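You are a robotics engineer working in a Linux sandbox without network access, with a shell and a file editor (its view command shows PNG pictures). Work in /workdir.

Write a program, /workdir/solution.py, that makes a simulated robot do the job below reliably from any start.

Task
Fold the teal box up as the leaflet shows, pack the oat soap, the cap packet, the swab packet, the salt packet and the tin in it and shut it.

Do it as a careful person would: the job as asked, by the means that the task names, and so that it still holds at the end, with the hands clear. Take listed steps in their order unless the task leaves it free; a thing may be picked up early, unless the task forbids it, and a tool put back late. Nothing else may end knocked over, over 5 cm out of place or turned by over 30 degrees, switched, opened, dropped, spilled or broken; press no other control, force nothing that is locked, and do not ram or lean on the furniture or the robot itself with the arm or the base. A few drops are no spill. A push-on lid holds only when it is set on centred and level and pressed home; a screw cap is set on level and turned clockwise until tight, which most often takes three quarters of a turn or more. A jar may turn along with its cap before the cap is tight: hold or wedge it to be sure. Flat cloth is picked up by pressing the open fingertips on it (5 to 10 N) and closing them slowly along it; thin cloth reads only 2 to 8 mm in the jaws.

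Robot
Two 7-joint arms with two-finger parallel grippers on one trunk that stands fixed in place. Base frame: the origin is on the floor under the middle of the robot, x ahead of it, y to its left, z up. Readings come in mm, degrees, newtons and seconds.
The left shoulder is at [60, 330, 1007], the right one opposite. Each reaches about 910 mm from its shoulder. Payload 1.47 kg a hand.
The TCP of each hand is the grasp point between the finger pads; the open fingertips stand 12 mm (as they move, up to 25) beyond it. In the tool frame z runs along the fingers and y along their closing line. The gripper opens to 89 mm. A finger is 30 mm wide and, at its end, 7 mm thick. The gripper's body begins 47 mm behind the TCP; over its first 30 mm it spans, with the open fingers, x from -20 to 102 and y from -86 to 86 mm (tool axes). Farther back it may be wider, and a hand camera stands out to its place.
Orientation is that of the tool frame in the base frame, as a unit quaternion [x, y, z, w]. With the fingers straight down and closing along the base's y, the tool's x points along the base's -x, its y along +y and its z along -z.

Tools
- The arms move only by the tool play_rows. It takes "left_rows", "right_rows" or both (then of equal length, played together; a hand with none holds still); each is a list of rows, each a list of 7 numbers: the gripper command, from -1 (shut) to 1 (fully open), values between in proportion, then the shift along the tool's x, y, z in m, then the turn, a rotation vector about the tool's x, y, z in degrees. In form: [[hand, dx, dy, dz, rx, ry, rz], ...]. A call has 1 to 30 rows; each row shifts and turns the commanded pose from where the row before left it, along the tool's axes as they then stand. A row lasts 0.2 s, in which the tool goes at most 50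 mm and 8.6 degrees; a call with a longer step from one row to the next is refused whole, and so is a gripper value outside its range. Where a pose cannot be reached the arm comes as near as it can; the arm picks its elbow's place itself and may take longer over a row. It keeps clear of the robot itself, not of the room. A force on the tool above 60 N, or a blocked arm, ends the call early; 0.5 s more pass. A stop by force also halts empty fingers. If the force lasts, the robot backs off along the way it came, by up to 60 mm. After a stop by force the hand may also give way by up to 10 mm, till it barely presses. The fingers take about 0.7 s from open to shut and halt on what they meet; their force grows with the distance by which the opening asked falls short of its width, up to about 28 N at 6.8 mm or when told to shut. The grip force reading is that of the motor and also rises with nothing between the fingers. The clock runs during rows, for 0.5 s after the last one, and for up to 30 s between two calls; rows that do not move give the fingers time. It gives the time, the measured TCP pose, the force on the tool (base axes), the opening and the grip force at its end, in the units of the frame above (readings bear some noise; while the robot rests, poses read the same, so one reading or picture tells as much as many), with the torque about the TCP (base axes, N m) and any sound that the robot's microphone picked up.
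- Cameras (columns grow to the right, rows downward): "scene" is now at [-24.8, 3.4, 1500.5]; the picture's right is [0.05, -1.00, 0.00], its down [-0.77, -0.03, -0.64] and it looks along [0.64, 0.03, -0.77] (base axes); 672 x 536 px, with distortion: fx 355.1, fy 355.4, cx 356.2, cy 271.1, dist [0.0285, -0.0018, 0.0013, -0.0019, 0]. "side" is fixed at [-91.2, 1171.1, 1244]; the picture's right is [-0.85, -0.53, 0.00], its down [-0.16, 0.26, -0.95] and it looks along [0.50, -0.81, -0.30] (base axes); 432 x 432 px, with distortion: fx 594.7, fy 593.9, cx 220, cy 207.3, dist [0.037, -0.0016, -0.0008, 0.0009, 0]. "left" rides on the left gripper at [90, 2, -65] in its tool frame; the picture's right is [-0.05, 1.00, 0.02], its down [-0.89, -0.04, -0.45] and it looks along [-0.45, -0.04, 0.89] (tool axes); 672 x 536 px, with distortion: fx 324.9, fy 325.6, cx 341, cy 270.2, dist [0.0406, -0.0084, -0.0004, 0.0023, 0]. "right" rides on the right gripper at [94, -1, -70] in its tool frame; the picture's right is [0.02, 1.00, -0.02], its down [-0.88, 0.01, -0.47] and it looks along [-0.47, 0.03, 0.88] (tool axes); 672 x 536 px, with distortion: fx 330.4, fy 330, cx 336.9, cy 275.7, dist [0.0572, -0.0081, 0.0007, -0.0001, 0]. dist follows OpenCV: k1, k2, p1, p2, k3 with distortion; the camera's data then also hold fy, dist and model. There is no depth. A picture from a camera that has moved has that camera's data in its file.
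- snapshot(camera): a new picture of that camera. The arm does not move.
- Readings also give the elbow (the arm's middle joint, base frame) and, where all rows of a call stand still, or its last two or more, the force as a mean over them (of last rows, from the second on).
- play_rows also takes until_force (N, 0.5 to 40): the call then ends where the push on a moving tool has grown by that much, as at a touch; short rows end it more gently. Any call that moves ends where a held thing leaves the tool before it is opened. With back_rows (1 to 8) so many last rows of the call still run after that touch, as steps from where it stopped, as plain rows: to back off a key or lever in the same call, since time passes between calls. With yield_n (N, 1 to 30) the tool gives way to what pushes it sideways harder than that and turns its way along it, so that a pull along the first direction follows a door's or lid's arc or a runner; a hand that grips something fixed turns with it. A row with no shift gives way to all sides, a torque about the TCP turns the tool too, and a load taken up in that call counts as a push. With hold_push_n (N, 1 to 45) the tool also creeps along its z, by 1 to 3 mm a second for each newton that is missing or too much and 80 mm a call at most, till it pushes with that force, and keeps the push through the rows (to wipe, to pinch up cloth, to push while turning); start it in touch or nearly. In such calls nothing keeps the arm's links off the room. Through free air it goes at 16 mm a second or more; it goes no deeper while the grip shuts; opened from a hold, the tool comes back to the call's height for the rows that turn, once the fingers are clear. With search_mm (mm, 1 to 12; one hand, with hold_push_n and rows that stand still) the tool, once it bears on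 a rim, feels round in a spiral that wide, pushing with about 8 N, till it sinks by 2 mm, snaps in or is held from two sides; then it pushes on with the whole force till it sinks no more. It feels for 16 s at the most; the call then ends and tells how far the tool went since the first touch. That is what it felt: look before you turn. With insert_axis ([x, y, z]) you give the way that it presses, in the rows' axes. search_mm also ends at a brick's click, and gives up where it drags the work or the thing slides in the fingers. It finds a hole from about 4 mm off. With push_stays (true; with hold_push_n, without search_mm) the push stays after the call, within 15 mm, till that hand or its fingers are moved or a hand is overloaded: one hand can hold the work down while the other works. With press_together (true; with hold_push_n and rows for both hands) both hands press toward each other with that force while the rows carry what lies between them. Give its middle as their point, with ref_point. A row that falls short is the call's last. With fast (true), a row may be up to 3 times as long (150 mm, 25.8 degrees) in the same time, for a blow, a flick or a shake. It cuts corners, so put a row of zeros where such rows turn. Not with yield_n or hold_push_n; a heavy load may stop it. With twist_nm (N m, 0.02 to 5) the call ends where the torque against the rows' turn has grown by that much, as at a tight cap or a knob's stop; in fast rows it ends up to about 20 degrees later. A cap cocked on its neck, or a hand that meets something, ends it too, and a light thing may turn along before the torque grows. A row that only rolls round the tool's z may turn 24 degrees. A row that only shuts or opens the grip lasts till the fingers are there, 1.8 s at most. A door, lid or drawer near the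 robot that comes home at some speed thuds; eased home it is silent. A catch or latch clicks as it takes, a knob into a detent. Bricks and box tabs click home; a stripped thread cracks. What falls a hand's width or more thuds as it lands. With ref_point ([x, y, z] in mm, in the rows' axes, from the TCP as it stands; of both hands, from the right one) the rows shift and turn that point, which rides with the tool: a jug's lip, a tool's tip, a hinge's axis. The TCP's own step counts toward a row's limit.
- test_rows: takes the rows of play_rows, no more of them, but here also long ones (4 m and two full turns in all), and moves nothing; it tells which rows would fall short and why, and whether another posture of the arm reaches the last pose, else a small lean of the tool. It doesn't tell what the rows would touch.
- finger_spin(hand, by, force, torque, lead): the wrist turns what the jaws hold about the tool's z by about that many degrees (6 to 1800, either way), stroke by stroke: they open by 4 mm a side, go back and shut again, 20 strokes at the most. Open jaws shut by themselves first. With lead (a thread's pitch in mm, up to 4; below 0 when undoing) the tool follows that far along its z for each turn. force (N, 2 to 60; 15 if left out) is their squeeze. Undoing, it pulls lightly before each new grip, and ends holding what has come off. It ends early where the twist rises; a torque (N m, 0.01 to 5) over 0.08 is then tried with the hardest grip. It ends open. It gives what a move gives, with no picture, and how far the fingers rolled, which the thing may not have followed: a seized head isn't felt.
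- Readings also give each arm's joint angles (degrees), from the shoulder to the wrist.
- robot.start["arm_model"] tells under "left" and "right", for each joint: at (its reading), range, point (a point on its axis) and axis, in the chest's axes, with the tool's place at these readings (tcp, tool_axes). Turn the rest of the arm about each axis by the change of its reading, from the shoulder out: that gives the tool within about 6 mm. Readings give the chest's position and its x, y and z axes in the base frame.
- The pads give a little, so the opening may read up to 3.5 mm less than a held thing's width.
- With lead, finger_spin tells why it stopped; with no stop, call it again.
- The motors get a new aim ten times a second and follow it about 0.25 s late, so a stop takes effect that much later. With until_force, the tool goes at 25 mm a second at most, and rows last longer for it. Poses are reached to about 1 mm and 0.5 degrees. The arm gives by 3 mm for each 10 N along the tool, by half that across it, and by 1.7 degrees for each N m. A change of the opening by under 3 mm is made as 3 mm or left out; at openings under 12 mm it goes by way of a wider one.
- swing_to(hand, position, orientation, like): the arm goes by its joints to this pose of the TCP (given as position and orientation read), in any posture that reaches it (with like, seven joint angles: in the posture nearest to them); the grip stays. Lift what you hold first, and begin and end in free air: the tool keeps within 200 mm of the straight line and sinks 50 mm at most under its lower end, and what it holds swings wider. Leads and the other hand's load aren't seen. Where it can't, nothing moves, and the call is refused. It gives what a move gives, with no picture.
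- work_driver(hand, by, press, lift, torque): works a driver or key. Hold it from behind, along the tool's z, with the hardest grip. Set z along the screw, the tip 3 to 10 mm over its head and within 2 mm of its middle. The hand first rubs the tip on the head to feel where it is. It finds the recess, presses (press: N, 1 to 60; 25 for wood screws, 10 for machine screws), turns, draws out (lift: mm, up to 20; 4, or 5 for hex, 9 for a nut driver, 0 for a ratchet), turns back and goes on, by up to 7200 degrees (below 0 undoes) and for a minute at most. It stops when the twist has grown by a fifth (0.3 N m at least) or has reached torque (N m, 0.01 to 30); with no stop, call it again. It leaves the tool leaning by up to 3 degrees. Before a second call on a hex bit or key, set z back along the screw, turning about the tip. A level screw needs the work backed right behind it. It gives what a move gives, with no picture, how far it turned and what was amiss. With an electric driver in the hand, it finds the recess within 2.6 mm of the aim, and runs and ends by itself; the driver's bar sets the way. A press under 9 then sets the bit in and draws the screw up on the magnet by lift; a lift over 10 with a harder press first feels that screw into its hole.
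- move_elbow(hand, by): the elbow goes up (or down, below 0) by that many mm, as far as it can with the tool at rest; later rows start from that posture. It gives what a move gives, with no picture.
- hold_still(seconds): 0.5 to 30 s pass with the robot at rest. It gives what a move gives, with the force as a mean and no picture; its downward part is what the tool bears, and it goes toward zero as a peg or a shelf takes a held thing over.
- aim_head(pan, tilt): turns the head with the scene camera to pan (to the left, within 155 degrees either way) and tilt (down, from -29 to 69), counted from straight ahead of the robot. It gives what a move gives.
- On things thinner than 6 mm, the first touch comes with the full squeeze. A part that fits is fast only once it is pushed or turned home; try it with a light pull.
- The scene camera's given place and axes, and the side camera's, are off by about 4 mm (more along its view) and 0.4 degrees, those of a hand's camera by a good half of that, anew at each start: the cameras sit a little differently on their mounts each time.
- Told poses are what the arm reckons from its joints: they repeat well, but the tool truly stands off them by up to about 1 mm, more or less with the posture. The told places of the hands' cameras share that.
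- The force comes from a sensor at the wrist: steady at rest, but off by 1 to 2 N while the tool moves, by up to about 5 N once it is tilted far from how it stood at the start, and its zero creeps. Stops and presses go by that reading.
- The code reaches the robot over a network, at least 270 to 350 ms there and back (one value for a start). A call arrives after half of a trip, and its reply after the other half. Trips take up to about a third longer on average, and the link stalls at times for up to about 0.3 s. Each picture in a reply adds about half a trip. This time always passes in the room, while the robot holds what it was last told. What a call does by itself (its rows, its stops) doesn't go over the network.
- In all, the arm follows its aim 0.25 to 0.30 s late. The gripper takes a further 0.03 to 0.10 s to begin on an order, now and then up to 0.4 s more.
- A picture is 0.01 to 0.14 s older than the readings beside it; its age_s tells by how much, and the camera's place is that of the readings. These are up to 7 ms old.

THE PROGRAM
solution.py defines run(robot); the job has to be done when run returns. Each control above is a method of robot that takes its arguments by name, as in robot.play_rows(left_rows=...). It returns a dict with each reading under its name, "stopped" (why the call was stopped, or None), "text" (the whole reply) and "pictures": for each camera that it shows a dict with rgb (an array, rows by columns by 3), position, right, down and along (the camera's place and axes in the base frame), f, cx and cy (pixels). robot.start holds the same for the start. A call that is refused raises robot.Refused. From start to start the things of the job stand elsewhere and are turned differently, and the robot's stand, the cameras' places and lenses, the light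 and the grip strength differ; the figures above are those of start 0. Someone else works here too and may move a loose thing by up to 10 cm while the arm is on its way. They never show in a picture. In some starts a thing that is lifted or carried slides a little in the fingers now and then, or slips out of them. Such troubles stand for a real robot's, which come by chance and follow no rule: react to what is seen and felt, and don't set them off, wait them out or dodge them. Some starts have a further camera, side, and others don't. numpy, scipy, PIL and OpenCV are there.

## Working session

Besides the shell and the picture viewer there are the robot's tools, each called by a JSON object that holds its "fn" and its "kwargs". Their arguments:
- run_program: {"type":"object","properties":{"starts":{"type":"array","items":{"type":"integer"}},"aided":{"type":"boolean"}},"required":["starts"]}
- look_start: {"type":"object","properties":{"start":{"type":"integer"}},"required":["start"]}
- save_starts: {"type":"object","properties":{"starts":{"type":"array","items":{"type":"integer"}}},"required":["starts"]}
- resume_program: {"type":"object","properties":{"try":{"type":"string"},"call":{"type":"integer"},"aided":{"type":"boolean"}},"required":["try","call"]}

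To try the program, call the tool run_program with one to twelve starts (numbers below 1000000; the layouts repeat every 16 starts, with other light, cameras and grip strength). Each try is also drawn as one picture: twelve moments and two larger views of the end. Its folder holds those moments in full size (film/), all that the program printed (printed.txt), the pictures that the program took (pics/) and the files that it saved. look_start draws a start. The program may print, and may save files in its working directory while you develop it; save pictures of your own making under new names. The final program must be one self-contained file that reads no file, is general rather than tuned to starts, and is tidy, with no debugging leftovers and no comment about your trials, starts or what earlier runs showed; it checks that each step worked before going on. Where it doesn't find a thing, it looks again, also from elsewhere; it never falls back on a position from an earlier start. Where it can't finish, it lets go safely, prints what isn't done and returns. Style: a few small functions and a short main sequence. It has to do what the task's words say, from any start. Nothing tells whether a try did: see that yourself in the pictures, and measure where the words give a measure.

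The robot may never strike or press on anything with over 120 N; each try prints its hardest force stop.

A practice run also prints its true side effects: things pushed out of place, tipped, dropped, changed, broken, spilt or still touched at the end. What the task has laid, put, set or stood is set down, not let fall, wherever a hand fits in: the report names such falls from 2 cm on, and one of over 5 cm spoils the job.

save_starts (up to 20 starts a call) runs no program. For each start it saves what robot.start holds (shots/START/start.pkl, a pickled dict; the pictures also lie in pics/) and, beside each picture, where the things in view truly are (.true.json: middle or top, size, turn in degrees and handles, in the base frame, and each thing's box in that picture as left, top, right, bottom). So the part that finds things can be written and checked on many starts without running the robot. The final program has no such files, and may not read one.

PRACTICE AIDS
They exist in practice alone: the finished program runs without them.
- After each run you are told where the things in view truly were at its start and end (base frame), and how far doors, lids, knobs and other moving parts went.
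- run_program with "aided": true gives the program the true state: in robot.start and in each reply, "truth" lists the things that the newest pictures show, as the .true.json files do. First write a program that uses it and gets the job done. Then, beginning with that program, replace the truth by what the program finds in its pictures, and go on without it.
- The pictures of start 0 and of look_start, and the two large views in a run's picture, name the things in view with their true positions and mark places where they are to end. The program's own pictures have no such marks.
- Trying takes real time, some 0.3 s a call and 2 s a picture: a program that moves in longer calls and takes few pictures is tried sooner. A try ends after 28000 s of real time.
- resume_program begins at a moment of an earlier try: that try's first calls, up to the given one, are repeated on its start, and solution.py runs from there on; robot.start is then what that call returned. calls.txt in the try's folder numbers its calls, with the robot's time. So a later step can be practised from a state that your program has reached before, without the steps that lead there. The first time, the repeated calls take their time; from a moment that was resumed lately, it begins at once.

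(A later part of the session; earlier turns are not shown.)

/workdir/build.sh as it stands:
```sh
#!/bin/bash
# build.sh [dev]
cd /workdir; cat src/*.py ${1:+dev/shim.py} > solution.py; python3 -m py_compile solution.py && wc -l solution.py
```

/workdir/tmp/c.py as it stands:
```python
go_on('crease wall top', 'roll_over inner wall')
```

```bash
cd /workdir && ls runs | tail -12; grep -n "=====" runs/096_start5005/log.txt | tail -12; echo "go_on('swing_up back wall')" > tmp/c.py; python3 dev/res.py 096_start5005 594 tmp/c.py; tail -20 solution.py | cut -c1-250
```

```text
094_start429
094_start430
095_start5001
095_start5002
095_start5003
095_start5004
095_start5005
095_start5006
095_start5007
095_start5008
096_start5003
096_start5005
48:[270 t572] ===== fold_in far back ear
51:[279 t595] ===== square_up far side
53:[287 t609] ===== square_up near side
55:[295 t622] ===== wedge_up inner wall
58:[324 t684] ===== crease wall top
60:[338 t718] ===== roll_over inner wall
63:[353 t763] ===== fold_up far wing
77:[448 t950] ===== fold_up near wing
81:[488 t1026] ===== fold_up flap
95:[577 t1182] ===== touch_up far wing
98:[587 t1197] ===== touch_up near wing
101:[594 t1204] ===== swing_up back wall
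1512 solution.py
    G['spy'] = robot = Spy(robot)
    try: _run(robot)
    except Exception: note(traceback.format_exc()[-700:], tstr())
    finish()

def run(robot):
    G['spy'] = robot = Spy(robot); robot.n = 594; G['rig'] = rig = Rig(robot)
    for k, v in {'left': np.array([-0.009245071937583678, 2.799467886572486, -1.3732108839833013, 0.19417277251340304, -0.0644371739587789, 0.11540133833932738, -0.0008585516665906806, 0.08091682674332977, -0.0031727930385784275]), 'right': np.array(
    for k, v in {'scene': np.array([0.9823359726108478, 0.9966795611859797, 0.9629021476049037]), 'left': np.array([0.9174369914888715, 0.9021425138178402, 0.8966231551051752]), 'right': np.array([1.0131901973682915, 1.0522918445575133, 0.96659837671
    G['box'] = box = Box(rig, Site(Frame(*(np.array([282.78181725612455, -11.110527859816415, 738.1002427286295]), -2.25, 1, )), (-578, 764, ), Frame(*(np.array([681.491936358437, -51.79518006946193, 738.1002427286295]), 0.0, 1, )), Frame(*(np.array(
    def go_on(first, last=None):
        P = plan(box); N = [f.__name__ + ' ' + n for f, n in P]
        for step, name in P[N.index(first):last and N.index(last) + 1]: persist(robot, partial(step, box, name), partial(resume, box, name))
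    for arm in rig.arms:
        if arm.gap < 15: arm.gap = 0
        if np.linalg.norm(arm.force()) > 3: arm.tcp = arm.tcp - arm.give(arm.force())
    try:
        go_on('swing_up back wall')
    except Exception: note(traceback.format_exc()[-700:], tstr())
    finish()
```

{"fn": "resume_program", "kwargs": {"try": "096_start5005", "call": 594, "aided": true}}

```text
start 5005: the program ran to its end; ended at 1688 s after 228 calls; force stops 0; side effects: none; picture: runs/097_start5005/film.png
truly, at the start (base frame, mm): teal box middle [440.0, 8.0, 739.0], turned 14.0 degrees; oat soap middle [486.0, -340.0, 748.0], turned -137.0 degrees; teal box inside top [440.0, 9.0, 740.0], turned 14.0 degrees; cap packet middle [366.0, -318.0, 747.0], turned -11.0 degrees; swab packet middle [604.0, -259.0, 746.0], turned 96.0 degrees; salt packet middle [518.0, 385.0, 748.0], turned -41.0 degrees; tin middle [381.0, 299.0, 750.0], turned 75.0 degrees; teal box lid middle [384.0, 226.0, 739.0], turned to -0.0 degrees (shut 90.0, open 0.0); teal box back wall middle [412.0, 119.0, 739.0], turned to -0.0 degrees (shut 90.0, open 0.0); teal box right lid wing middle [482.0, 255.0, 739.0], turned to 0.0 degrees (shut 90.0, open 0.0); teal box right back ear middle [519.0, 145.0, 739.0], turned to 0.0 degrees (shut 90.0, open 0.0); teal box left lid wing middle [285.0, 204.0, 739.0], turned to 0.0 degrees (shut 90.0, open 0.0); teal box left back ear middle [305.0, 90.0, 739.0], turned to 0.0 degrees (shut 90.0, open 0.0); teal box lid flap middle [358.0, 329.0, 739.0], turned to 0.0 degrees (shut 90.0, open 0.0); teal box inner wall middle [484.0, -159.0, 739.0], turned to -0.0 degrees (shut 90.0, open 0.0); teal box left front ear middle [362.0, -130.0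, 739.0], turned to -0.0 degrees (shut 90.0, open 0.0)
truly, at the end (base frame, mm): teal box middle [389.0, -125.0, 739.0], turned 0.0 degrees; oat soap middle [341.0, -150.0, 750.0], turned -90.0 degrees; teal box inside top [389.0, -124.0, 740.0], turned 0.0 degrees; cap packet middle [356.0, -75.0, 749.0], turned -91.0 degrees; swab packet middle [429.0, -153.0, 748.0], turned 90.0 degrees; salt packet middle [387.0, -152.0, 750.0], turned -89.0 degrees; tin middle [424.0, -77.0, 750.0], turned -117.0 degrees; teal box wall top middle [390.0, -210.0, 793.0], turned to 87.9 degrees (shut 90.0, open 0.0); teal box front wall middle [390.0, -212.0, 766.0], turned to 89.5 degrees (shut 90.0, open 0.0); teal box inner wall middle [390.0, -207.0, 766.0], turned to 91.3 degrees (shut 90.0, open 0.0); teal box lid flap middle [390.0, -204.0, 767.0], turned to 86.7 degrees (shut 90.0, open 0.0); teal box left front ear middle [336.0, -210.0, 766.0], turned to 89.6 degrees (shut 90.0, open 0.0); teal box right front ear middle [444.0, -210.0, 766.0], turned to 89.6 degrees (shut 90.0, open 0.0); teal box lid middle [389.0, -119.0, 791.0], turned to 93.3 degrees (shut 90.0, open 0.0); teal box left lid wing middle [311.0, -123.0, 770.0], turned to 94.8 degrees (shut 90.0, open 0.0); teal box right lid wing middle [467.0, -122.0, 770.0], turned to 96.8 degrees (shut 90.0, open 0.0)
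truly, parts that move: teal box lid turns from 90 (shut) to 0 (open) degrees: -0 at the start, -1.4 to 93.3 on the way, 93.3 at the end; teal box back wall turns from 90 (shut) to 0 (open) degrees: -0 at the start, -0.1 to 90.5 on the way, 87.8 at the end; teal box right lid wing turns from 90 (shut) to 0 (open) degrees: 0 at the start, 0 to 165.3 on the way, 96.8 at the end; teal box right back ear turns from 90 (shut) to 0 (open) degrees: 0 at the start, -37.6 to 158.5 on the way, 90.2 at the end; teal box left lid wing turns from 90 (shut) to 0 (open) degrees: 0 at the start, 0 to 162.3 on the way, 94.8 at the end; teal box left back ear turns from 90 (shut) to 0 (open) degrees: 0 at the start, -44.9 to 163.5 on the way, 90.4 at the end; teal box lid flap turns from 90 (shut) to 0 (open) degrees: 0 at the start, 0 to 104.4 on the way, 86.7 at the end; teal box inner wall turns from 90 (shut) to 0 (open) degrees: -0 at the start, -0 to 101.9 on the way, 91.3 at the end
```

```bash
cd /workdir && cat runs/097_start5005/log.txt | cut -c1-220 | head -60
```

```text
[595 t1207] ===== swing_up back wall
[605 t1219] locate 0.02 756 [-0.5 -1.2] -0.0 err [1.8 1.6 0.1] 0.3 0
[626 t1280] locate 0.0 954 [0.5 2.9] 0.3 err [ 0.3 -0.4  0.1] -0.0 0
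[626 t1280] measure back wall 33.0 | fFE=90 FW=90 WT=88 IW=91 fW=97 FL=51 nFE=90 nW=95
[626 t1280] ===== pack oat soap
[632 t1292] found oat soap 0.91 [ 0.3  0.1 -9.9] [ 104.3 -323.8   -0.8] 43
[632 t1292] slot [-48. -25.   0.] 0
[636 t1303] grip oat soap est 58.8 asked 54.8 gap 56.9 N 4.5 ('s', 3.2)
[647 t1327] found oat soap 0.99 [  0.4  -0.2 -11.9] [-46.9 -25.6  -0.8] -89
[650 t1327] locate 0.01 616 [ 1.7 -1.7] -0.0 err [-0.4  2.3  0.1] 0.0 0
[650 t1327] ===== pack cap packet
[654 t1335] found cap packet 0.92 [ 3.6 -1.4 -8.9] [ -25.1 -323.8   -0.8] -11
[654 t1335] slot [-35.  46.   0.] -90
[658 t1348] grip cap packet est 48.4 asked 45.8 gap 49.2 N 8.6 ('s', 4.2)
[669 t1371] found cap packet 1.0 [  1.    0.1 -10.9] [-35.2  50.6  -0.8] -89
[672 t1371] locate 0.06 663 [-2.2  1.2] 1.0 err [-0.1  1.   0.1] 0.1 0
[672 t1371] ===== pack swab packet
[676 t1379] found swab packet 0.97 [ 1.1 -0.3 -7.9] [  36.3 -404.4   -0.8] -84
[676 t1379] slot [ 41. -28.   0.] -90
[680 t1389] grip swab packet est 34.1 asked 30.1 gap 33.1 N 5.8 ('s', 3.9)
[691 t1412] found swab packet 0.99 [ 1.4 -0.4 -9.9] [ 43.3 -28.5  -0.8] -90
[694 t1412] locate 0.0 737 [ 2.7 -0.1] 0.6 err [-0.8  1.1  0.1] -0.5 0
[694 t1412] ===== pack salt packet
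[700 t1427] found salt packet 0.92 [ 1.3 -0.1 -9.9] [166.6 571.3  -0.8] -43
[700 t1427] slot [ -1. -27.   0.] 0
[704 t1439] grip salt packet est 50.4 asked 50.2 gap 54.5 N 10.8 ('s', 4.9)
[718 t1472] found salt packet 0.97 [  0.4   0.6 -11.9] [ -2.7 -26.5  -0.8] -88
[721 t1472] locate 0.0 693 [ 0.6 -1.1] -0.4 err [-0.5  2.3  0.1] -0.1 0
[721 t1472] ===== pack tin
[727 t1489] found tin 0.97 [ 0.5  0.5 -9.9] [-18.8 569.6  -0.8] -18
[727 t1489] slot [35. 46.  0.] -90
[731 t1500] grip tin est 40.5 asked 38.2 gap 41.5 N 18.5 ('s', 3.8)
[745 t1535] found tin 0.77 [ -0.    0.6 -11.9] [34.6 48.6 -0.8] -39
[748 t1535] locate 0.0 793 [-0.3  0.5] 0.2 err [-0.1  1.7  0.1] -0.3 0
[748 t1535] ===== check_on oat soap
[752 t1545] found oat soap 0.99 [  0.4  -0.2 -11.9] [-48.9 -24.4  -0.8] -90
[755 t1545] locate 0.02 652 [ 0.1 -0.7] -0.2 err [-0.2  2.5  0.1] -0.2 0
[755 t1545] ===== check_on cap packet
[759 t1554] found cap packet 1.0 [  0.    0.1 -10.9] [-33.1  50.5  -0.8] -90
[762 t1554] locate 0.11 660 [0.2 0.9] 0.0 err [-0.4  1.5  0.1] -0.2 0
[762 t1554] ===== check_on swab packet
[766 t1563] found swab packet 0.99 [ 0.4  1.6 -9.9] [ 39.9 -27.2  -0.8] -90
[769 t1563] locate 0.0 728 [ 0.1 -0.5] 0.4 err [-0.5  2.1  0.1] -0.6 0
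[769 t1563] ===== check_on salt packet
[773 t1573] found salt packet 0.97 [ -0.6   0.6 -11.9] [ -4.4 -25.5  -0.8] -91
[776 t1573] locate 0.0 696 [ 0.  -0.3] -0.4 err [-0.5  2.4  0.1] -0.2 0
[776 t1573] ===== check_on tin
[780 t1582] found tin 0.76 [  0.6   1.4 -11.9] [35.2 49.5 -0.8] -39
[783 t1582] locate 0.0 812 [-0.2  0.9] 0.1 err [-0.3  1.4  0.1] -0.3 0
[783 t1582] ===== look_over box
[790 t1596] locate 0.1 846 [-1.4  0.9] -0.4 err [1.1 0.5 0.1] 0.1 0
[790 t1596] ===== shut lid
[821 t1684] locate 0.0 942 [-2.  -1.1] 0.3 err [ 2.2 -1.4  0.1] -0.2 0
[821 t1684] locate 0.0 942 [-2.  -1.1] 0.3 err [ 2.2 -1.4  0.1] -0.2 0
[821 t1684] measure lid 91.5 | fFE=90 FW=90 WT=88 IW=91 LID=93 fW=97 FL=87 nFE=90 nW=95
[822 t1684] END fFE=90 FW=90 WT=88 IW=91 LID=93 fW=97 FL=87 nFE=90 nW=95
```

```bash
cd /workdir && sed -n 1,40p runs/097_start5005/detail.txt | cut -c1-260
```

```text
[595 t1207] ===== swing_up back wall
596 t1209 stand_by/settle L [ -0. 404.9 239.7] F[ 0.3 -0.9 -0.1] g0 q[5, -27, 2, 136, 1, 70, 96] fS=90 fFE=90 FW=90 WT=88 IW=91 fW=97 FL=51 nS=90 nFE=90 (array([0.4, 0.4, 0.1]), 0.3, 0)
598 t1213 hold_ridge/visit R [ -0.7 -82.5 94.2] F[ 1.3 -0.2 0.4] g0 q[25, -6, -22, 146, 34, 55, -54] fS=90 fFE=90 fBE=90 FW=90 WT=88 IW=91 nS=90 nFE=90 nBE=93 (array([0.4, 0.4, 0.1]), 0.3, 0)
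599 t1215 visit/feel_to R [ -1. -82.4 64.8] F[ 1. -0.4 0.2] g0 q[25, -1, -22, 146, 39, 51, -59] fS=90 fFE=90 fBE=90 FW=90 WT=88 IW=91 nS=90 nFE=90 nBE=93 (array([0.4, 0.4, 0.1]), 0.3, 0)
600 t1217 press/bear R [ -3.2 -83.9 59.5] F[ 1.1 -0.3 0.2] g0 q[25, -1, -22, 147, 39, 50, -60] fS=90 fFE=90 fBE=90 FW=90 WT=88 IW=91 nS=90 nFE=90 nBE=93 (array([0.4, 0.4, 0.1]), 0.3, 0)
601 t1218 press/bear R [ -4. -83.8 56.5] F[ 1.1 -0.1 5.7] g0 q[25, 0, -22, 147, 40, 50, -61] fS=90 fFE=90 fBE=90 FW=90 WT=88 IW=91 nS=90 nFE=90 nBE=93 (array([1.4, 0.4, 0.1]), 0.3, 0)
602 t1219 press/bear R [ -4. -84.3 56.1] F[ 1.1 0.1 12.8] g0 q[25, 0, -22, 147, 40, 50, -61] fS=90 fFE=90 fBE=90 FW=90 WT=88 IW=91 nS=90 nFE=90 nBE=93 (array([1.4, 0.4, 0.1]), 0.3, 0)
[605 t1219] locate 0.02 756 [-0.5 -1.2] -0.0 err [1.8 1.6 0.1] 0.3 0
606 t1223 swing_up/visit L [-78.4 215.4 80.2] F[ 0.2 -0.7 0. ] g36 q[26, -14, 6, 158, 44, 38, 86] fS=90 fFE=90 FW=90 WT=88 IW=91 nS=90 nFE=90 nW=95 (array([1.8, 1.6, 0.1]), 0.3, 0)
607 t1227 visit/feel_to L [-78.6 214.7 18.4] F[ 0.2 -0.5 -0.3] g36 q[29, -1, 6, 157, 58, 28, 72] fFE=90 FW=90 WT=88 IW=91 FL=51 nS=90 nFE=90 nW=95 (array([1.8, 1.6, 0.1]), 0.3, 0)
608 t1229 persist/swing_up L [-78.5 214.8 18.4] F[ 0.6 -0.6 -0.3] g2 q[29, -1, 6, 157, 59, 27, 72] fFE=90 FW=90 WT=88 IW=91 FL=51 nS=90 nFE=90 nW=96 (array([0.8, 1.5, 0.1]), 0.3, 0)
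609 t1236 persist/swing_up L [-78.7 114.5 127.5] F[ 0.4 0.4 -0.4] g2 q[48, 37, 20, 86, -23, 106, 166] fFE=90 FW=90 WT=88 IW=91 LID=2 FL=51 nFE=90 nBE=93 nW=96 (array([0.8, 1.5, 1.1]), 0.3, 1)
610 t1239 persist/swing_up L [-79.2 193.6 74.6] F[ 1.2 -2.2 -0.7] g2 q[28, -4, 17, 143, 4, 46, 133] fFE=90 FW=90 WT=88 IW=91 FL=51 nFE=90 nBE=93 nW=96 (array([0.8, 2.5, 0.1]), 0.3, 0)
611 t1242 persist/swing_up L [-79.2 193.7 74.6] F[ 0.8 -0.5 -0.1] g36 q[28, -4, 17, 143, 4, 46, 133] fFE=90 FW=90 WT=88 IW=91 FL=51 nFE=90 nBE=93 nW=95 (array([0.8, 2.5, 0.1]), 0.3, 0)
612 t1248 persist/swing_up L [ -0.8 362.4 84.3] F[ 0.7 -0.5 0.2] g0 q[20, -11, -21, 153, 36, 44, 61] fS=90 fFE=90 FW=90 WT=88 IW=91 FL=51 nS=90 nFE=90 (array([0.8, 2.5, 0.1]), 0.3, 0)
613 t1255 persist/swing_up L [ -0.4 93.5 152.2] F[ 0.5 -0.2 -0.3] g0 q[36, -2, 6, 134, 32, 36, 106] fFE=90 FW=90 WT=88 IW=91 LID=7 fW=97 FL=51 nFE=90 nW=95 (array([0.8, 2.5, 0.1]), 0.3, 0)
614 t1259 persist/swing_up L [ -0.3 82.9 154. ] F[ 0.6 -0.4 -0.1] g0 q[36, 0, 7, 131, 24, 38, 115] fFE=90 FW=90 WT=88 IW=91 LID=10 fW=97 FL=51 nFE=90 nW=95 (array([0.8, 2.5, 0.1]), 0.3, 0)
615 t1266 persist/swing_up L [ -0.1 368.7 101.6] F[ 0.5 -0.4 -0.2] g0 q[19, -13, -22, 151, 35, 48, 61] fS=90 fFE=90 FW=90 WT=88 IW=91 FL=51 nS=90 nFE=90 (array([0.8, 2.5, 0.1]), 0.3, 0)
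616 t1268 lift/rise R [ -3.2 -83.1 130.7] F[ 1. -0.2 0. ] g0 q[23, -12, -21, 145, 30, 59, -49] fS=90 fFE=90 FW=90 WT=88 IW=91 FL=51 nS=90 nFE=90 (array([0.8, 2.5, 0.1]), 0.3, 0)
617 t1269 overlook/stand_by R [ 0.4 -139.8 240.4] F[ 1. -0.1 -0.1] g0 q[18, -20, -24, 132, 20, 80, -44] fFE=90 FW=90 WT=88 IW=91 fW=97 FL=51 nFE=90 nW=95 (array([0.8, 2.5, 0.1]), 0.3, 0)
618 t1272 stand_by/settle R [ -0.5 -140.5 239.5] F[ 1.2 -0.4 0.3] g0 q[11, -29, 1, 138, 0, 71, 13] fFE=90 FW=90 WT=88 IW=91 fW=97 FL=51 nFE=90 nW=95 (array([0.8, 2.5, 0.1]), 0.3, 0)
620 t1274 lift/rise L [ -0. 369.4 130.3] F[ 0.5 -0.9 -0.2] g0 q[18, -17, -21, 150, 31, 52, 66] fFE=90 FW=90 WT=88 IW=91 fW=97 FL=51 nFE=90 nW=95 (array([0.8, 2.5, 0.1]), 0.3, 0)
621 t1276 overlook/stand_by L [ -0.3 289.5 240.1] F[ 0.8 -0.6 -0.2] g0 q[22, -26, -12, 141, 28, 62, 87] fFE=90 FW=90 WT=88 IW=91 fW=97 FL=51 nFE=90 nW=95 (array([0.8, 2.5, 0.1]), 0.3, 0)
622 t1278 stand_by/settle L [ 0.2 289.9 239.7] F[ 0.3 -0.7 -0.1] g0 q[27, -20, -1, 131, 0, 69, 25] fFE=90 FW=90 WT=88 IW=91 fW=97 FL=51 nFE=90 nW=95 (array([0.8, 2.5, 0.1]), 0.3, 0)
[626 t1280] locate 0.0 954 [0.5 2.9] 0.3 err [ 0.3 -0.4  0.1] -0.0 0
[626 t1280] measure back wall 33.0 | fFE=90 FW=90 WT=88 IW=91 fW=97 FL=51 nFE=90 nW=95
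[626 t1280] ===== pack oat soap
627 t1285 park/settle L [-70. 680.3 311.9] F[ 0.9 -0.8 -0.2] g0 q[-39, -24, -2, 123, -1, 82, -40] fS=90 fFE=90 fBE=90 FW=90 WT=88 IW=91 nS=90 nFE=90 nBE=93 (array([ 0.3, -0.4,  0.1]), -0.0, 0)
629 t1288 look_down_at/settle R [ 82.9 -289.8 276.8] F[ 1.3 -0.5 0.2] g0 q[-8, -26, 7, 136, -24, 56, 69] fS=90 fFE=90 FW=90 WT=88 IW=91 nS=90 nFE=90 (array([ 0.3, -0.4,  0.1]), -0.0, 0)
631 t1292 find_thing/look_down_at R [ 82.7 -289.6 276.5] F[ 1.2 -0.6 0.1] g89 q[-8, -26, 7, 136, -24, 56, 68] fS=90 fFE=90 FW=90 WT=88 IW=91 nS=90 nFE=90 (array([ 0.3, -0.4,  0.1]), -0.0, 0)
[632 t1292] found oat soap 0.91 [ 0.3  0.1 -9.9] [ 104.3 -323.8   -0.8] 43
[632 t1292] slot [-48. -25.   0.] 0
633 t1297 move_thing/pick_up R [ 104.1 -323.6 58.7] F[ 1.4 -0.6 0. ] g81 q[-7, 8, -8, 134, 2, 38, 31] fS=90 fFE=90 fBE=90 FW=90 WT=88 IW=91 nS=90 nFE=90 nBE=93 (array([ 0.3, -0.4,  0.1]), -0.0, 0)
635 t1301 pick_up/feel_to R [ 104. -323.4 -1. ] F[ 1.4 -0.5 0.4] g81 q[-8, 17, -7, 135, 5, 28, 29] fS=90 fFE=90 fBE=90 FW=90 WT=88 IW=91 nS=90 nFE=90 nBE=93 (array([ 0.3, -0.4,  0.1]), -0.0, 0)
636 t1303 move_thing/pick_up R [ 103.8 -323.4 -0.9] F[ 0.7 -0.9 0.6] g57 q[-8, 17, -7, 135, 5, 29, 29] fS=90 fFE=90 fBE=90 FW=90 WT=88 IW=91 nS=90 nFE=90 nBE=93 (array([ 0.3, -0.4,  0.1]), -0.0, 0)
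[636 t1303] grip oat soap est 58.8 asked 54.8 gap 56.9 N 4.5 ('s', 3.2)
637 t1305 move_thing/carry R [ 103.6 -323.4 29.2] F[ 1.2 -0.5 -0.7] g57 q[-7, 12, -8, 135, 3, 33, 30] fS=90 fFE=90 fBE=90 FW=90 WT=88 IW=91 nS=90 nFE=90 nBE=93 (array([ 0.3, -0.4,  0.1]), -0.0, 0)
638 t1310 move_thing/carry R [-49.3 -24.4 70. ] F[ 1.4 -0.2 -0.4] g57 q[19, -13, 15, 155, 6, 37, 30] fS=90 fFE=90 FW=90 WT=88 IW=91 BW=32 nS=90 nFE=90 nBE=93 (array([ 0.3, -0.4,  0.1]), -0.0, 0)
639 t1311 move_thing/carry R [-47.9 -25.6 69.8] F[ 1.3 -0.5 -0.5] g57 q[19, -13, 15, 155, 6, 37, 30] fS=90 fFE=90 FW=90 WT=88 IW=91 BW=32 nS=90 nFE=90 nBE=93 (array([ 0.3, -0.4,  0.1]), -0.0, 0)
640 t1315 move_thing/set_down R [-48. -25.3 0. ] F[ 1.2 -0.7 -0.7] g57 q[17, 1, 16, 157, 0, 22, 34] fS=90 fFE=90 FW=90 WT=88 IW=91 BW=31 nS=90 nFE=90 nBE=93 (array([1.3, 0.6, 0.1]), -0.0, 0)
```

```bash
cd /workdir && ./build.sh dev
```

```text
1512 solution.py
```

{"fn": "run_program", "kwargs": {"starts": [5003,431,432,433,434,435,436,438], "aided": true}}

```text
start 5003: the program ran to its end; ended at 1417 s after 664 calls; force stops 0; side effects: none; picture: runs/098_start5003/film.png
truly, at the start (base frame, mm): teal box middle [623.0, -165.0, 747.0], turned -11.0 degrees; oat soap middle [715.0, -483.0, 757.0], turned 41.0 degrees; teal box inside top [623.0, -164.0, 748.0], turned -11.0 degrees; cap packet middle [649.0, 335.0, 755.0], turned 110.0 degrees; swab packet middle [434.0, -415.0, 755.0], turned 84.0 degrees; salt packet middle [518.0, 259.0, 756.0], turned -10.0 degrees; tin middle [492.0, -392.0, 755.0], turned 41.0 degrees; teal box inner wall middle [589.0, -334.0, 747.0], turned to -0.0 degrees (shut 90.0, open 0.0); teal box wall top middle [595.0, -306.0, 747.0], turned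 to -0.0 degrees (shut 90.0, open 0.0); teal box left front ear middle [493.0, -255.0, 747.0], turned to -0.0 degrees (shut 90.0, open 0.0); teal box front wall middle [601.0, -277.0, 747.0], turned to -0.0 degrees (shut 90.0, open 0.0); teal box left lid wing middle [569.0, 79.0, 747.0], turned to 0.0 degrees (shut 90.0, open 0.0); teal box left back ear middle [537.0, -32.0, 747.0], turned to 0.0 degrees (shut 90.0, open 0.0); teal box right front ear middle [709.0, -298.0, 747.0], turned to -0.0 degrees (shut 90.0, open 0.0); teal box lid middle [667.0, 55.0, 747.0], turned to 0.0 degrees (shut 90.0, open 0.0); teal box left side middle [515.0, -143.0, 747.0], turned to -0.0 degrees (shut 90.0, open 0.0)
truly, at the end (base frame, mm): teal box middle [532.0, -122.0, 747.0], turned -5.0 degrees; oat soap middle [480.0, -143.0, 759.0], turned 84.0 degrees; teal box inside top [532.0, -121.0, 748.0], turned -5.0 degrees; cap packet middle [498.0, -73.0, 757.0], turned -5.0 degrees; swab packet middle [566.0, -154.0, 757.0], turned 85.0 degrees; salt packet middle [525.0, -150.0, 758.0], turned -95.0 degrees; tin middle [568.0, -79.0, 757.0], turned -17.0 degrees
truly, parts that move: teal box inner wall turns from 90 (shut) to 0 (open) degrees: -0 at the start, -0 to 105.1 on the way, 91.8 at the end; teal box wall top turns from 90 (shut) to 0 (open) degrees: -0 at the start, -0.1 to 90.3 on the way, 87.4 at the end; teal box left front ear turns from 90 (shut) to 0 (open) degrees: -0 at the start, -49.4 to 156.6 on the way, 89.6 at the end; teal box front wall turns from 90 (shut) to 0 (open) degrees: -0 at the start, -0 to 90.8 on the way, 89.5 at the end; teal box left lid wing turns from 90 (shut) to 0 (open) degrees: 0 at the start, 0 to 162 on the way, 94.9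 at the end; teal box left back ear turns from 90 (shut) to 0 (open) degrees: 0 at the start, -49.4 to 155.1 on the way, 89.6 at the end; teal box right front ear turns from 90 (shut) to 0 (open) degrees: -0 at the start, -27.7 to 153.1 on the way, 89.6 at the end; teal box lid turns from 90 (shut) to 0 (open) degrees: 0 at the start, -1.4 to 90.5 on the way, 90.5 at the end
The box is folded, packed and shut.

start 431: the program ran to its end; ended at 1477 s after 691 calls; force stops 0; side effects: none; picture: runs/098_start431/film.png
truly, at the start (base frame, mm): teal box middle [593.0, -50.0, 739.0], turned 29.0 degrees; oat soap middle [484.0, 389.0, 747.0], turned 43.0 degrees; teal box inside top [592.0, -49.0, 740.0], turned 29.0 degrees; cap packet middle [708.0, -395.0, 747.0], turned -154.0 degrees; swab packet middle [813.0, 369.0, 747.0], turned 36.0 degrees; salt packet middle [781.0, -259.0, 747.0], turned -27.0 degrees; tin middle [514.0, -382.0, 748.0], turned 158.0 degrees; teal box left lid wing middle [394.0, 101.0, 739.0], turned to 0.0 degrees (shut 90.0, open 0.0); teal box lid middle [484.0, 147.0, 739.0], turned to 0.0 degrees (shut 90.0, open 0.0); teal box left back ear middle [441.0, -4.0, 739.0], turned to 0.0 degrees (shut 90.0, open 0.0); teal box lid flap middle [433.0, 240.0, 739.0], turned to 0.0 degrees (shut 90.0, open 0.0); teal box back wall middle [538.0, 50.0, 739.0], turned to -0.0 degrees (shut 90.0, open 0.0); teal box right lid wing middle [571.0, 199.0, 739.0], turned to 0.0 degrees (shut 90.0, open 0.0); teal box left side middle [496.0, -103.0, 739.0], turned to -0.0 degrees (shut 90.0, open 0.0); teal box right back ear middle [635.0, 103.0, 739.0], turned to 0.0 degrees (shut 90.0, open 0.0)
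truly, at the end (base frame, mm): teal box middle [461.0, -122.0, 739.0], turned -7.0 degrees; oat soap middle [408.0, -141.0, 749.0], turned -97.0 degrees; teal box inside top [461.0, -121.0, 740.0], turned -7.0 degrees; cap packet middle [433.0, -70.0, 749.0], turned 82.0 degrees; swab packet middle [496.0, -153.0, 749.0], turned -98.0 degrees; salt packet middle [455.0, -149.0, 749.0], turned -97.0 degrees; tin middle [500.0, -81.0, 750.0], turned 138.0 degrees
truly, parts that move: teal box left lid wing turns from 90 (shut) to 0 (open) degrees: 0 at the start, 0 to 160.5 on the way, 94 at the end; teal box lid turns from 90 (shut) to 0 (open) degrees: 0 at the start, -1.4 to 93.6 on the way, 93.6 at the end; teal box left back ear turns from 90 (shut) to 0 (open) degrees: 0 at the start, -43.2 to 161.5 on the way, 89.5 at the end; teal box lid flap turns from 90 (shut) to 0 (open) degrees: 0 at the start, 0 to 103.8 on the way, 86.3 at the end; teal box back wall turns from 90 (shut) to 0 (open) degrees: -0 at the start, -0.1 to 90.5 on the way, 87.9 at the end; teal box right lid wing turns from 90 (shut) to 0 (open) degrees: 0 at the start, 0 to 163.9 on the way, 95.9 at the end; teal box left side turns from 90 (shut) to 0 (open) degrees: -0 at the start, -0 to 153.5 on the way, 89.8 at the end; teal box right back ear turns from 90 (shut) to 0 (open) degrees: 0 at the start, -40 to 155.4 on the way, 89.5 at the end
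The box is folded, packed and shut.

start 432: the program ran to its end; ended at 956 s after 502 calls; force stops 0; side effects: none; picture: runs/098_start432/film.png
truly, at the start (base frame, mm): teal box middle [584.0, 24.0, 744.0], turned 27.0 degrees; oat soap middle [700.0, 462.0, 752.0], turned 68.0 degrees; teal box inside top [583.0, 25.0, 745.0], turned 27.0 degrees; cap packet middle [617.0, -381.0, 752.0], turned -132.0 degrees; swab packet middle [457.0, 432.0, 752.0], turned 65.0 degrees; salt packet middle [766.0, -243.0, 753.0], turned 56.0 degrees; tin middle [596.0, -233.0, 752.0], turned 86.0 degrees; teal box left lid wing middle [389.0, 181.0, 744.0], turned to 0.0 degrees (shut 90.0, open 0.0); teal box lid middle [481.0, 224.0, 744.0], turned to 0.0 degrees (shut 90.0, open 0.0); teal box left back ear middle [434.0, 75.0, 744.0], turned to 0.0 degrees (shut 90.0, open 0.0); teal box lid flap middle [432.0, 319.0, 744.0], turned to 0.0 degrees (shut 90.0, open 0.0); teal box back wall middle [531.0, 126.0, 744.0], turned to -0.0 degrees (shut 90.0, open 0.0); teal box right lid wing middle [569.0, 274.0, 744.0], turned to 0.0 degrees (shut 90.0, open 0.0); teal box right back ear middle [630.0, 176.0, 744.0], turned to 0.0 degrees (shut 90.0, open 0.0); teal box left side middle [485.0, -26.0, 744.0], turned to -0.0 degrees (shut 90.0, open 0.0); teal box right side middle [682.0, 75.0, 744.0], turned to -0.0 degrees (shut 90.0, open 0.0)
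truly, at the end (base frame, mm): teal box middle [561.0, 16.0, 744.0], turned 35.0 degrees; oat soap middle [700.0, 462.0, 752.0], turned 68.0 degrees; teal box inside top [561.0, 17.0, 745.0], turned 35.0 degrees; cap packet middle [585.0, -447.0, 752.0], turned -132.0 degrees; swab packet middle [451.0, 453.0, 752.0], turned 66.0 degrees; salt packet middle [766.0, -243.0, 753.0], turned 56.0 degrees; tin middle [455.0, -447.0, 752.0], turned 85.0 degrees; teal box lid flap middle [373.0, 288.0, 744.0], turned to -0.0 degrees (shut 90.0, open 0.0)
truly, parts that move: teal box left lid wing turns from 90 (shut) to 0 (open) degrees: 0 at the start, 0 to 0 on the way, 0 at the end; teal box lid turns from 90 (shut) to 0 (open) degrees: 0 at the start, 0 to 0 on the way, 0 at the end; teal box left back ear turns from 90 (shut) to 0 (open) degrees: 0 at the start, 0 to 0 on the way, 0 at the end; teal box lid flap turns from 90 (shut) to 0 (open) degrees: 0 at the start, 0 to 0 on the way, -0 at the end; teal box back wall turns from 90 (shut) to 0 (open) degrees: -0 at the start, -0 to -0 on the way, -0 at the end; teal box right lid wing turns from 90 (shut) to 0 (open) degrees: 0 at the start, 0 to 0 on the way, 0 at the end; teal box right back ear turns from 90 (shut) to 0 (open) degrees: 0 at the start, 0 to 0.1 on the way, 0.1 at the end; teal box left side turns from 90 (shut) to 0 (open) degrees: -0 at the start, -0 to 0.2 on the way, 0 at the end
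A step went wrong: the near side sprang back too far.
A step went wrong: the near side sprang back too far.
A step went wrong: the near side sprang back too far.
A step went wrong: the near side sprang back too far.
A step went wrong: the near side sprang back too far.
A step went wrong: the near side sprang back too far.
A step went wrong: the near side sprang back too far.
Not done: fold up the near side, draw near the near side, fold up the far side, fold in the near front ear, fold in the far front ear, fold in the near back ear, fold in the far back ear, square up the far side, square up the near side, wedge up the inner wall, crease the wall top, roll over the inner wall, fold up the far wing, fold up the near wing, fold up the flap, touch up the far wing, touch up the near wing, swing up the back wall, pack the oat soap, pack the cap packet, pack the swab packet, pack the salt packet, pack the tin, check on the oat soap, check on the cap packet, check on the swab packet, check on the salt packet, check on the tin, look over the box, shut the lid

start 433: the program ran to its end; ended at 1676 s after 814 calls; force stops 0; side effects: none; picture: runs/098_start433/film.png
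truly, at the start (base frame, mm): teal box middle [609.0, -215.0, 746.0], turned -15.0 degrees; oat soap middle [825.0, 206.0, 755.0], turned 73.0 degrees; teal box inside top [609.0, -213.0, 747.0], turned -15.0 degrees; cap packet middle [539.0, -588.0, 754.0], turned -31.0 degrees; swab packet middle [454.0, -450.0, 754.0], turned 98.0 degrees; salt packet middle [597.0, 237.0, 755.0], turned -133.0 degrees; tin middle [754.0, -457.0, 755.0], turned -32.0 degrees; teal box inner wall middle [565.0, -382.0, 746.0], turned to -0.0 degrees (shut 90.0, open 0.0); teal box wall top middle [572.0, -353.0, 746.0], turned to -0.0 degrees (shut 90.0, open 0.0); teal box left lid wing middle [569.0, 32.0, 746.0], turned to 0.0 degrees (shut 90.0, open 0.0); teal box left back ear middle [531.0, -77.0, 746.0], turned to 0.0 degrees (shut 90.0, open 0.0); teal box left front ear middle [473.0, -297.0, 746.0], turned to -0.0 degrees (shut 90.0, open 0.0); teal box front wall middle [580.0, -325.0, 746.0], turned to -0.0 degrees (shut 90.0, open 0.0); teal box left side middle [502.0, -186.0, 746.0], turned to -0.0 degrees (shut 90.0, open 0.0); teal box lid middle [666.0, 3.0, 746.0], turned to 0.0 degrees (shut 90.0, open 0.0); teal box right front ear middle [687.0, -353.0, 746.0], turned to -0.0 degrees (shut 90.0, open 0.0)
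truly, at the end (base frame, mm): teal box middle [509.0, -121.0, 746.0], turned -6.0 degrees; oat soap middle [457.0, -140.0, 757.0], turned 84.0 degrees; teal box inside top [509.0, -119.0, 747.0], turned -6.0 degrees; cap packet middle [479.0, -71.0, 756.0], turned -96.0 degrees; swab packet middle [547.0, -152.0, 756.0], turned 84.0 degrees; salt packet middle [507.0, -146.0, 757.0], turned -96.0 degrees; tin middle [549.0, -77.0, 757.0], turned -109.0 degrees
truly, parts that move: teal box inner wall turns from 90 (shut) to 0 (open) degrees: -0 at the start, -0 to 106.3 on the way, 92.1 at the end; teal box wall top turns from 90 (shut) to 0 (open) degrees: -0 at the start, -0.2 to 90 on the way, 87.1 at the end; teal box left lid wing turns from 90 (shut) to 0 (open) degrees: 0 at the start, 0 to 161.4 on the way, 94.7 at the end; teal box left back ear turns from 90 (shut) to 0 (open) degrees: 0 at the start, -37.4 to 157.8 on the way, 91.1 at the end; teal box left front ear turns from 90 (shut) to 0 (open) degrees: -0 at the start, -37.5 to 157.8 on the way, 89.6 at the end; teal box front wall turns from 90 (shut) to 0 (open) degrees: -0 at the start, -0 to 91 on the way, 89.5 at the end; teal box left side turns from 90 (shut) to 0 (open) degrees: -0 at the start, -0 to 152.3 on the way, 89.8 at the end; teal box lid turns from 90 (shut) to 0 (open) degrees: 0 at the start, -1.5 to 93.8 on the way, 93.8 at the end
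A step went wrong: the jaws missed the salt packet.
A step went wrong: the near side sprang back too far.
A step went wrong: the near side sprang back too far.
The box is folded, packed and shut.

start 434: the program ran to its end; ended at 1686 s after 792 calls; force stops 0; side effects: none; picture: runs/098_start434/film.png
truly, at the start (base frame, mm): teal box middle [537.0, -25.0, 740.0], turned 31.0 degrees; oat soap middle [438.0, 391.0, 748.0], turned 14.0 degrees; teal box inside top [536.0, -24.0, 741.0], turned 31.0 degrees; cap packet middle [702.0, -275.0, 748.0], turned 3.0 degrees; swab packet middle [844.0, -213.0, 748.0], turned 38.0 degrees; salt packet middle [504.0, -289.0, 748.0], turned 47.0 degrees; tin middle [569.0, 358.0, 748.0], turned -33.0 degrees; teal box left front ear middle [500.0, -179.0, 740.0], turned to -0.0 degrees (shut 90.0, open 0.0); teal box left side middle [441.0, -81.0, 740.0], turned to 0.0 degrees (shut 90.0, open 0.0); teal box lid middle [422.0, 169.0, 740.0], turned to -0.0 degrees (shut 90.0, open 0.0); teal box lid flap middle [368.0, 260.0, 740.0], turned to 0.0 degrees (shut 90.0, open 0.0); teal box right lid wing middle [508.0, 223.0, 740.0], turned to 0.0 degrees (shut 90.0, open 0.0); teal box left lid wing middle [333.0, 120.0, 740.0], turned to 0.0 degrees (shut 90.0, open 0.0); teal box front wall middle [595.0, -123.0, 740.0], turned to -0.0 degrees (shut 90.0, open 0.0); teal box back wall middle [479.0, 73.0, 740.0], turned to -0.0 degrees (shut 90.0, open 0.0); teal box wall top middle [610.0, -149.0, 740.0], turned to -0.0 degrees (shut 90.0, open 0.0)
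truly, at the end (base frame, mm): teal box middle [498.0, -122.0, 740.0], turned 3.0 degrees; oat soap middle [451.0, -148.0, 750.0], turned -86.0 degrees; teal box inside top [498.0, -120.0, 741.0], turned 3.0 degrees; cap packet middle [461.0, -78.0, 750.0], turned -86.0 degrees; swab packet middle [540.0, -147.0, 750.0], turned -88.0 degrees; salt packet middle [499.0, -150.0, 750.0], turned 95.0 degrees; tin middle [531.0, -73.0, 750.0], turned -134.0 degrees
truly, parts that move: teal box left front ear turns from 90 (shut) to 0 (open) degrees: -0 at the start, -45.4 to 161.8 on the way, 89.6 at the end; teal box left side turns from 90 (shut) to 0 (open) degrees: 0 at the start, 0 to 154 on the way, 90.5 at the end; teal box lid turns from 90 (shut) to 0 (open) degrees: -0 at the start, -1.4 to 92.8 on the way, 92.8 at the end; teal box lid flap turns from 90 (shut) to 0 (open) degrees: 0 at the start, 0 to 103.1 on the way, 87.1 at the end; teal box right lid wing turns from 90 (shut) to 0 (open) degrees: 0 at the start, 0 to 161.6 on the way, 94.6 at the end; teal box left lid wing turns from 90 (shut) to 0 (open) degrees: 0 at the start, 0 to 164.9 on the way, 95.6 at the end; teal box front wall turns from 90 (shut) to 0 (open) degrees: -0 at the start, -0 to 90.8 on the way, 89.5 at the end; teal box back wall turns from 90 (shut) to 0 (open) degrees: -0 at the start, -0 to 90.5 on the way, 87.8 at the end
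A step went wrong: stopped in row 29 (left hand): the held thing left the tool; the commanded pose is now the measured one.
A step went wrong: the oat soap has moved.
The box is folded, packed and shut.

start 435: the program ran to its end; ended at 1540 s after 745 calls; force stops 0; side effects: none; picture: runs/098_start435/film.png
truly, at the start (base frame, mm): teal box middle [446.0, -73.0, 750.0], turned -21.0 degrees; oat soap middle [381.0, -348.0, 759.0], turned 174.0 degrees; teal box inside top [447.0, -72.0, 751.0], turned -21.0 degrees; cap packet middle [494.0, 341.0, 758.0], turned -98.0 degrees; swab packet middle [567.0, -319.0, 759.0], turned 68.0 degrees; salt packet middle [652.0, 328.0, 759.0], turned -27.0 degrees; tin middle [627.0, -388.0, 758.0], turned -40.0 degrees; teal box back wall middle [487.0, 33.0, 750.0], turned to -0.0 degrees (shut 90.0, open 0.0); teal box left back ear middle [384.0, 72.0, 750.0], turned to 0.0 degrees (shut 90.0, open 0.0); teal box lid middle [527.0, 137.0, 750.0], turned to 0.0 degrees (shut 90.0, open 0.0); teal box left lid wing middle [433.0, 176.0, 750.0], turned to 0.0 degrees (shut 90.0, open 0.0); teal box left side middle [343.0, -34.0, 750.0], turned to -0.0 degrees (shut 90.0, open 0.0); teal box right back ear middle [590.0, -7.0, 750.0], turned to 0.0 degrees (shut 90.0, open 0.0); teal box right lid wing middle [623.0, 104.0, 750.0], turned to 0.0 degrees (shut 90.0, open 0.0); teal box inner wall middle [385.0, -234.0, 750.0], turned to -0.0 degrees (shut 90.0, open 0.0); teal box wall top middle [395.0, -207.0, 750.0], turned to -0.0 degrees (shut 90.0, open 0.0)
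truly, at the end (base frame, mm): teal box middle [396.0, -122.0, 750.0], turned 3.0 degrees; oat soap middle [348.0, -149.0, 761.0], turned -87.0 degrees; teal box inside top [396.0, -121.0, 751.0], turned 3.0 degrees; cap packet middle [360.0, -78.0, 760.0], turned 93.0 degrees; swab packet middle [437.0, -148.0, 761.0], turned 93.0 degrees; salt packet middle [395.0, -148.0, 761.0], turned -87.0 degrees; tin middle [430.0, -72.0, 760.0], turned -94.0 degrees; teal box wall top middle [400.0, -207.0, 804.0], turned to 88.5 degrees (shut 90.0, open 0.0)
truly, parts that move: teal box back wall turns from 90 (shut) to 0 (open) degrees: -0 at the start, -0.4 to 90.5 on the way, 87.8 at the end; teal box left back ear turns from 90 (shut) to 0 (open) degrees: 0 at the start, -42.5 to 157.2 on the way, 89.5 at the end; teal box lid turns from 90 (shut) to 0 (open) degrees: 0 at the start, -1.5 to 93 on the way, 93 at the end; teal box left lid wing turns from 90 (shut) to 0 (open) degrees: 0 at the start, 0 to 161.8 on the way, 94.6 at the end; teal box left side turns from 90 (shut) to 0 (open) degrees: -0 at the start, -0 to 153.4 on the way, 90 at the end; teal box right back ear turns from 90 (shut) to 0 (open) degrees: 0 at the start, -36.5 to 154.6 on the way, 89.5 at the end; teal box right lid wing turns from 90 (shut) to 0 (open) degrees: 0 at the start, 0 to 164.3 on the way, 96.2 at the end; teal box inner wall turns from 90 (shut) to 0 (open) degrees: -0 at the start, -0 to 104.6 on the way, 90.7 at the end
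A step went wrong: stopped in row 3 (right hand): the held thing left the tool; the commanded pose is now the measured one.
The box is folded, packed and shut.

start 436: the program ran to its end; ended at 1583 s after 772 calls; force stops 0; side effects: none; picture: runs/098_start436/film.png
truly, at the start (base frame, mm): teal box middle [592.0, -180.0, 738.0], turned 9.0 degrees; oat soap middle [724.0, 233.0, 747.0], turned -143.0 degrees; teal box inside top [591.0, -179.0, 739.0], turned 9.0 degrees; cap packet middle [424.0, -362.0, 746.0], turned 85.0 degrees; swab packet middle [567.0, 217.0, 746.0], turned 88.0 degrees; salt packet middle [560.0, -439.0, 747.0], turned 28.0 degrees; tin middle [611.0, -552.0, 747.0], turned -173.0 degrees; teal box left lid wing middle [456.0, 30.0, 738.0], turned to 0.0 degrees (shut 90.0, open 0.0); teal box lid middle [557.0, 42.0, 738.0], turned to 0.0 degrees (shut 90.0, open 0.0); teal box left back ear middle [465.0, -85.0, 738.0], turned to 0.0 degrees (shut 90.0, open 0.0); teal box lid flap middle [541.0, 147.0, 738.0], turned to 0.0 degrees (shut 90.0, open 0.0); teal box back wall middle [574.0, -67.0, 738.0], turned to -0.0 degrees (shut 90.0, open 0.0); teal box right lid wing middle [657.0, 61.0, 738.0], turned to 0.0 degrees (shut 90.0, open 0.0); teal box left side middle [482.0, -197.0, 738.0], turned to -0.0 degrees (shut 90.0, open 0.0); teal box right back ear middle [683.0, -51.0, 738.0], turned to 0.0 degrees (shut 90.0, open 0.0); teal box right side middle [701.0, -164.0, 738.0], turned to -0.0 degrees (shut 90.0, open 0.0)
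truly, at the end (base frame, mm): teal box middle [515.0, -121.0, 738.0], turned -5.0 degrees; oat soap middle [465.0, -141.0, 749.0], turned -95.0 degrees; teal box inside top [515.0, -120.0, 739.0], turned -5.0 degrees; cap packet middle [484.0, -73.0, 748.0], turned 85.0 degrees; swab packet middle [552.0, -152.0, 748.0], turned -96.0 degrees; salt packet middle [510.0, -148.0, 749.0], turned 85.0 degrees; tin middle [554.0, -78.0, 749.0], turned -32.0 degrees
truly, parts that move: teal box left lid wing turns from 90 (shut) to 0 (open) degrees: 0 at the start, 0 to 164.3 on the way, 95.6 at the end; teal box lid turns from 90 (shut) to 0 (open) degrees: 0 at the start, -1.4 to 92.1 on the way, 92.1 at the end; teal box left back ear turns from 90 (shut) to 0 (open) degrees: 0 at the start, -33.6 to 158.8 on the way, 89.7 at the end; teal box lid flap turns from 90 (shut) to 0 (open) degrees: 0 at the start, 0 to 104.8 on the way, 88 at the end; teal box back wall turns from 90 (shut) to 0 (open) degrees: -0 at the start, -0 to 90.5 on the way, 89.2 at the end; teal box right lid wing turns from 90 (shut) to 0 (open) degrees: 0 at the start, 0 to 162.9 on the way, 95.2 at the end; teal box left side turns from 90 (shut) to 0 (open) degrees: -0 at the start, -0 to 151.5 on the way, 89.3 at the end; teal box right back ear turns from 90 (shut) to 0 (open) degrees: 0 at the start, -27.7 to 152.6 on the way, 89.6 at the end
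A step went wrong: stopped in row 10 (right hand): the held thing left the tool; the commanded pose is now the measured one.
A step went wrong: stopped in row 30 (right hand): the held thing left the tool; the commanded pose is now the measured one.
The box is folded, packed and shut.

start 438: the program ran to its end; ended at 1524 s after 755 calls; force stops 0; side effects: none; picture: runs/098_start438/film.png
truly, at the start (base frame, mm): teal box middle [436.0, 95.0, 739.0], turned 148.0 degrees; oat soap middle [443.0, 344.0, 748.0], turned 109.0 degrees; teal box inside top [435.0, 94.0, 740.0], turned 148.0 degrees; cap packet middle [556.0, 359.0, 747.0], turned -136.0 degrees; swab packet middle [576.0, -490.0, 747.0], turned 170.0 degrees; salt packet middle [702.0, -255.0, 748.0], turned 19.0 degrees; tin middle [408.0, -312.0, 748.0], turned 176.0 degrees; teal box left lid wing middle [402.0, -153.0, 739.0], turned to 0.0 degrees (shut 90.0, open 0.0); teal box left back ear middle [470.0, -59.0, 739.0], turned to 0.0 degrees (shut 90.0, open 0.0); teal box lid middle [318.0, -96.0, 739.0], turned to -0.0 degrees (shut 90.0, open 0.0); teal box front wall middle [496.0, 192.0, 739.0], turned to -0.0 degrees (shut 90.0, open 0.0); teal box right side middle [342.0, 153.0, 739.0], turned to -0.0 degrees (shut 90.0, open 0.0); teal box wall top middle [511.0, 217.0, 739.0], turned to -0.0 degrees (shut 90.0, open 0.0); teal box right front ear middle [402.0, 250.0, 739.0], turned to -0.0 degrees (shut 90.0, open 0.0); teal box lid flap middle [262.0, -186.0, 739.0], turned to 0.0 degrees (shut 90.0, open 0.0); teal box inner wall middle [527.0, 242.0, 739.0], turned to -0.0 degrees (shut 90.0, open 0.0)
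truly, at the end (base frame, mm): teal box middle [398.0, 124.0, 739.0], turned 179.0 degrees; oat soap middle [349.0, 149.0, 750.0], turned 90.0 degrees; teal box inside top [398.0, 123.0, 740.0], turned 179.0 degrees; cap packet middle [363.0, 78.0, 749.0], turned -91.0 degrees; swab packet middle [439.0, 151.0, 749.0], turned -90.0 degrees; salt packet middle [397.0, 151.0, 750.0], turned 89.0 degrees; tin middle [432.0, 76.0, 750.0], turned -8.0 degrees
truly, parts that move: teal box left lid wing turns from 90 (shut) to 0 (open) degrees: 0 at the start, 0 to 164.3 on the way, 96.3 at the end; teal box left back ear turns from 90 (shut) to 0 (open) degrees: 0 at the start, -38.3 to 153.4 on the way, 89.5 at the end; teal box lid turns from 90 (shut) to 0 (open) degrees: -0 at the start, -1.6 to 93.3 on the way, 93.3 at the end; teal box front wall turns from 90 (shut) to 0 (open) degrees: -0 at the start, -0 to 90.7 on the way, 89.5 at the end; teal box right side turns from 90 (shut) to 0 (open) degrees: -0 at the start, -0 to 153.3 on the way, 89.8 at the end; teal box wall top turns from 90 (shut) to 0 (open) degrees: -0 at the start, -0 to 98.4 on the way, 88.3 at the end; teal box right front ear turns from 90 (shut) to 0 (open) degrees: -0 at the start, -42.2 to 154.7 on the way, 89.6 at the end; teal box lid flap turns from 90 (shut) to 0 (open) degrees: 0 at the start, 0 to 104.4 on the way, 86.7 at the end
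A step went wrong: the flap sprang back too far.
The box is folded, packed and shut.
```

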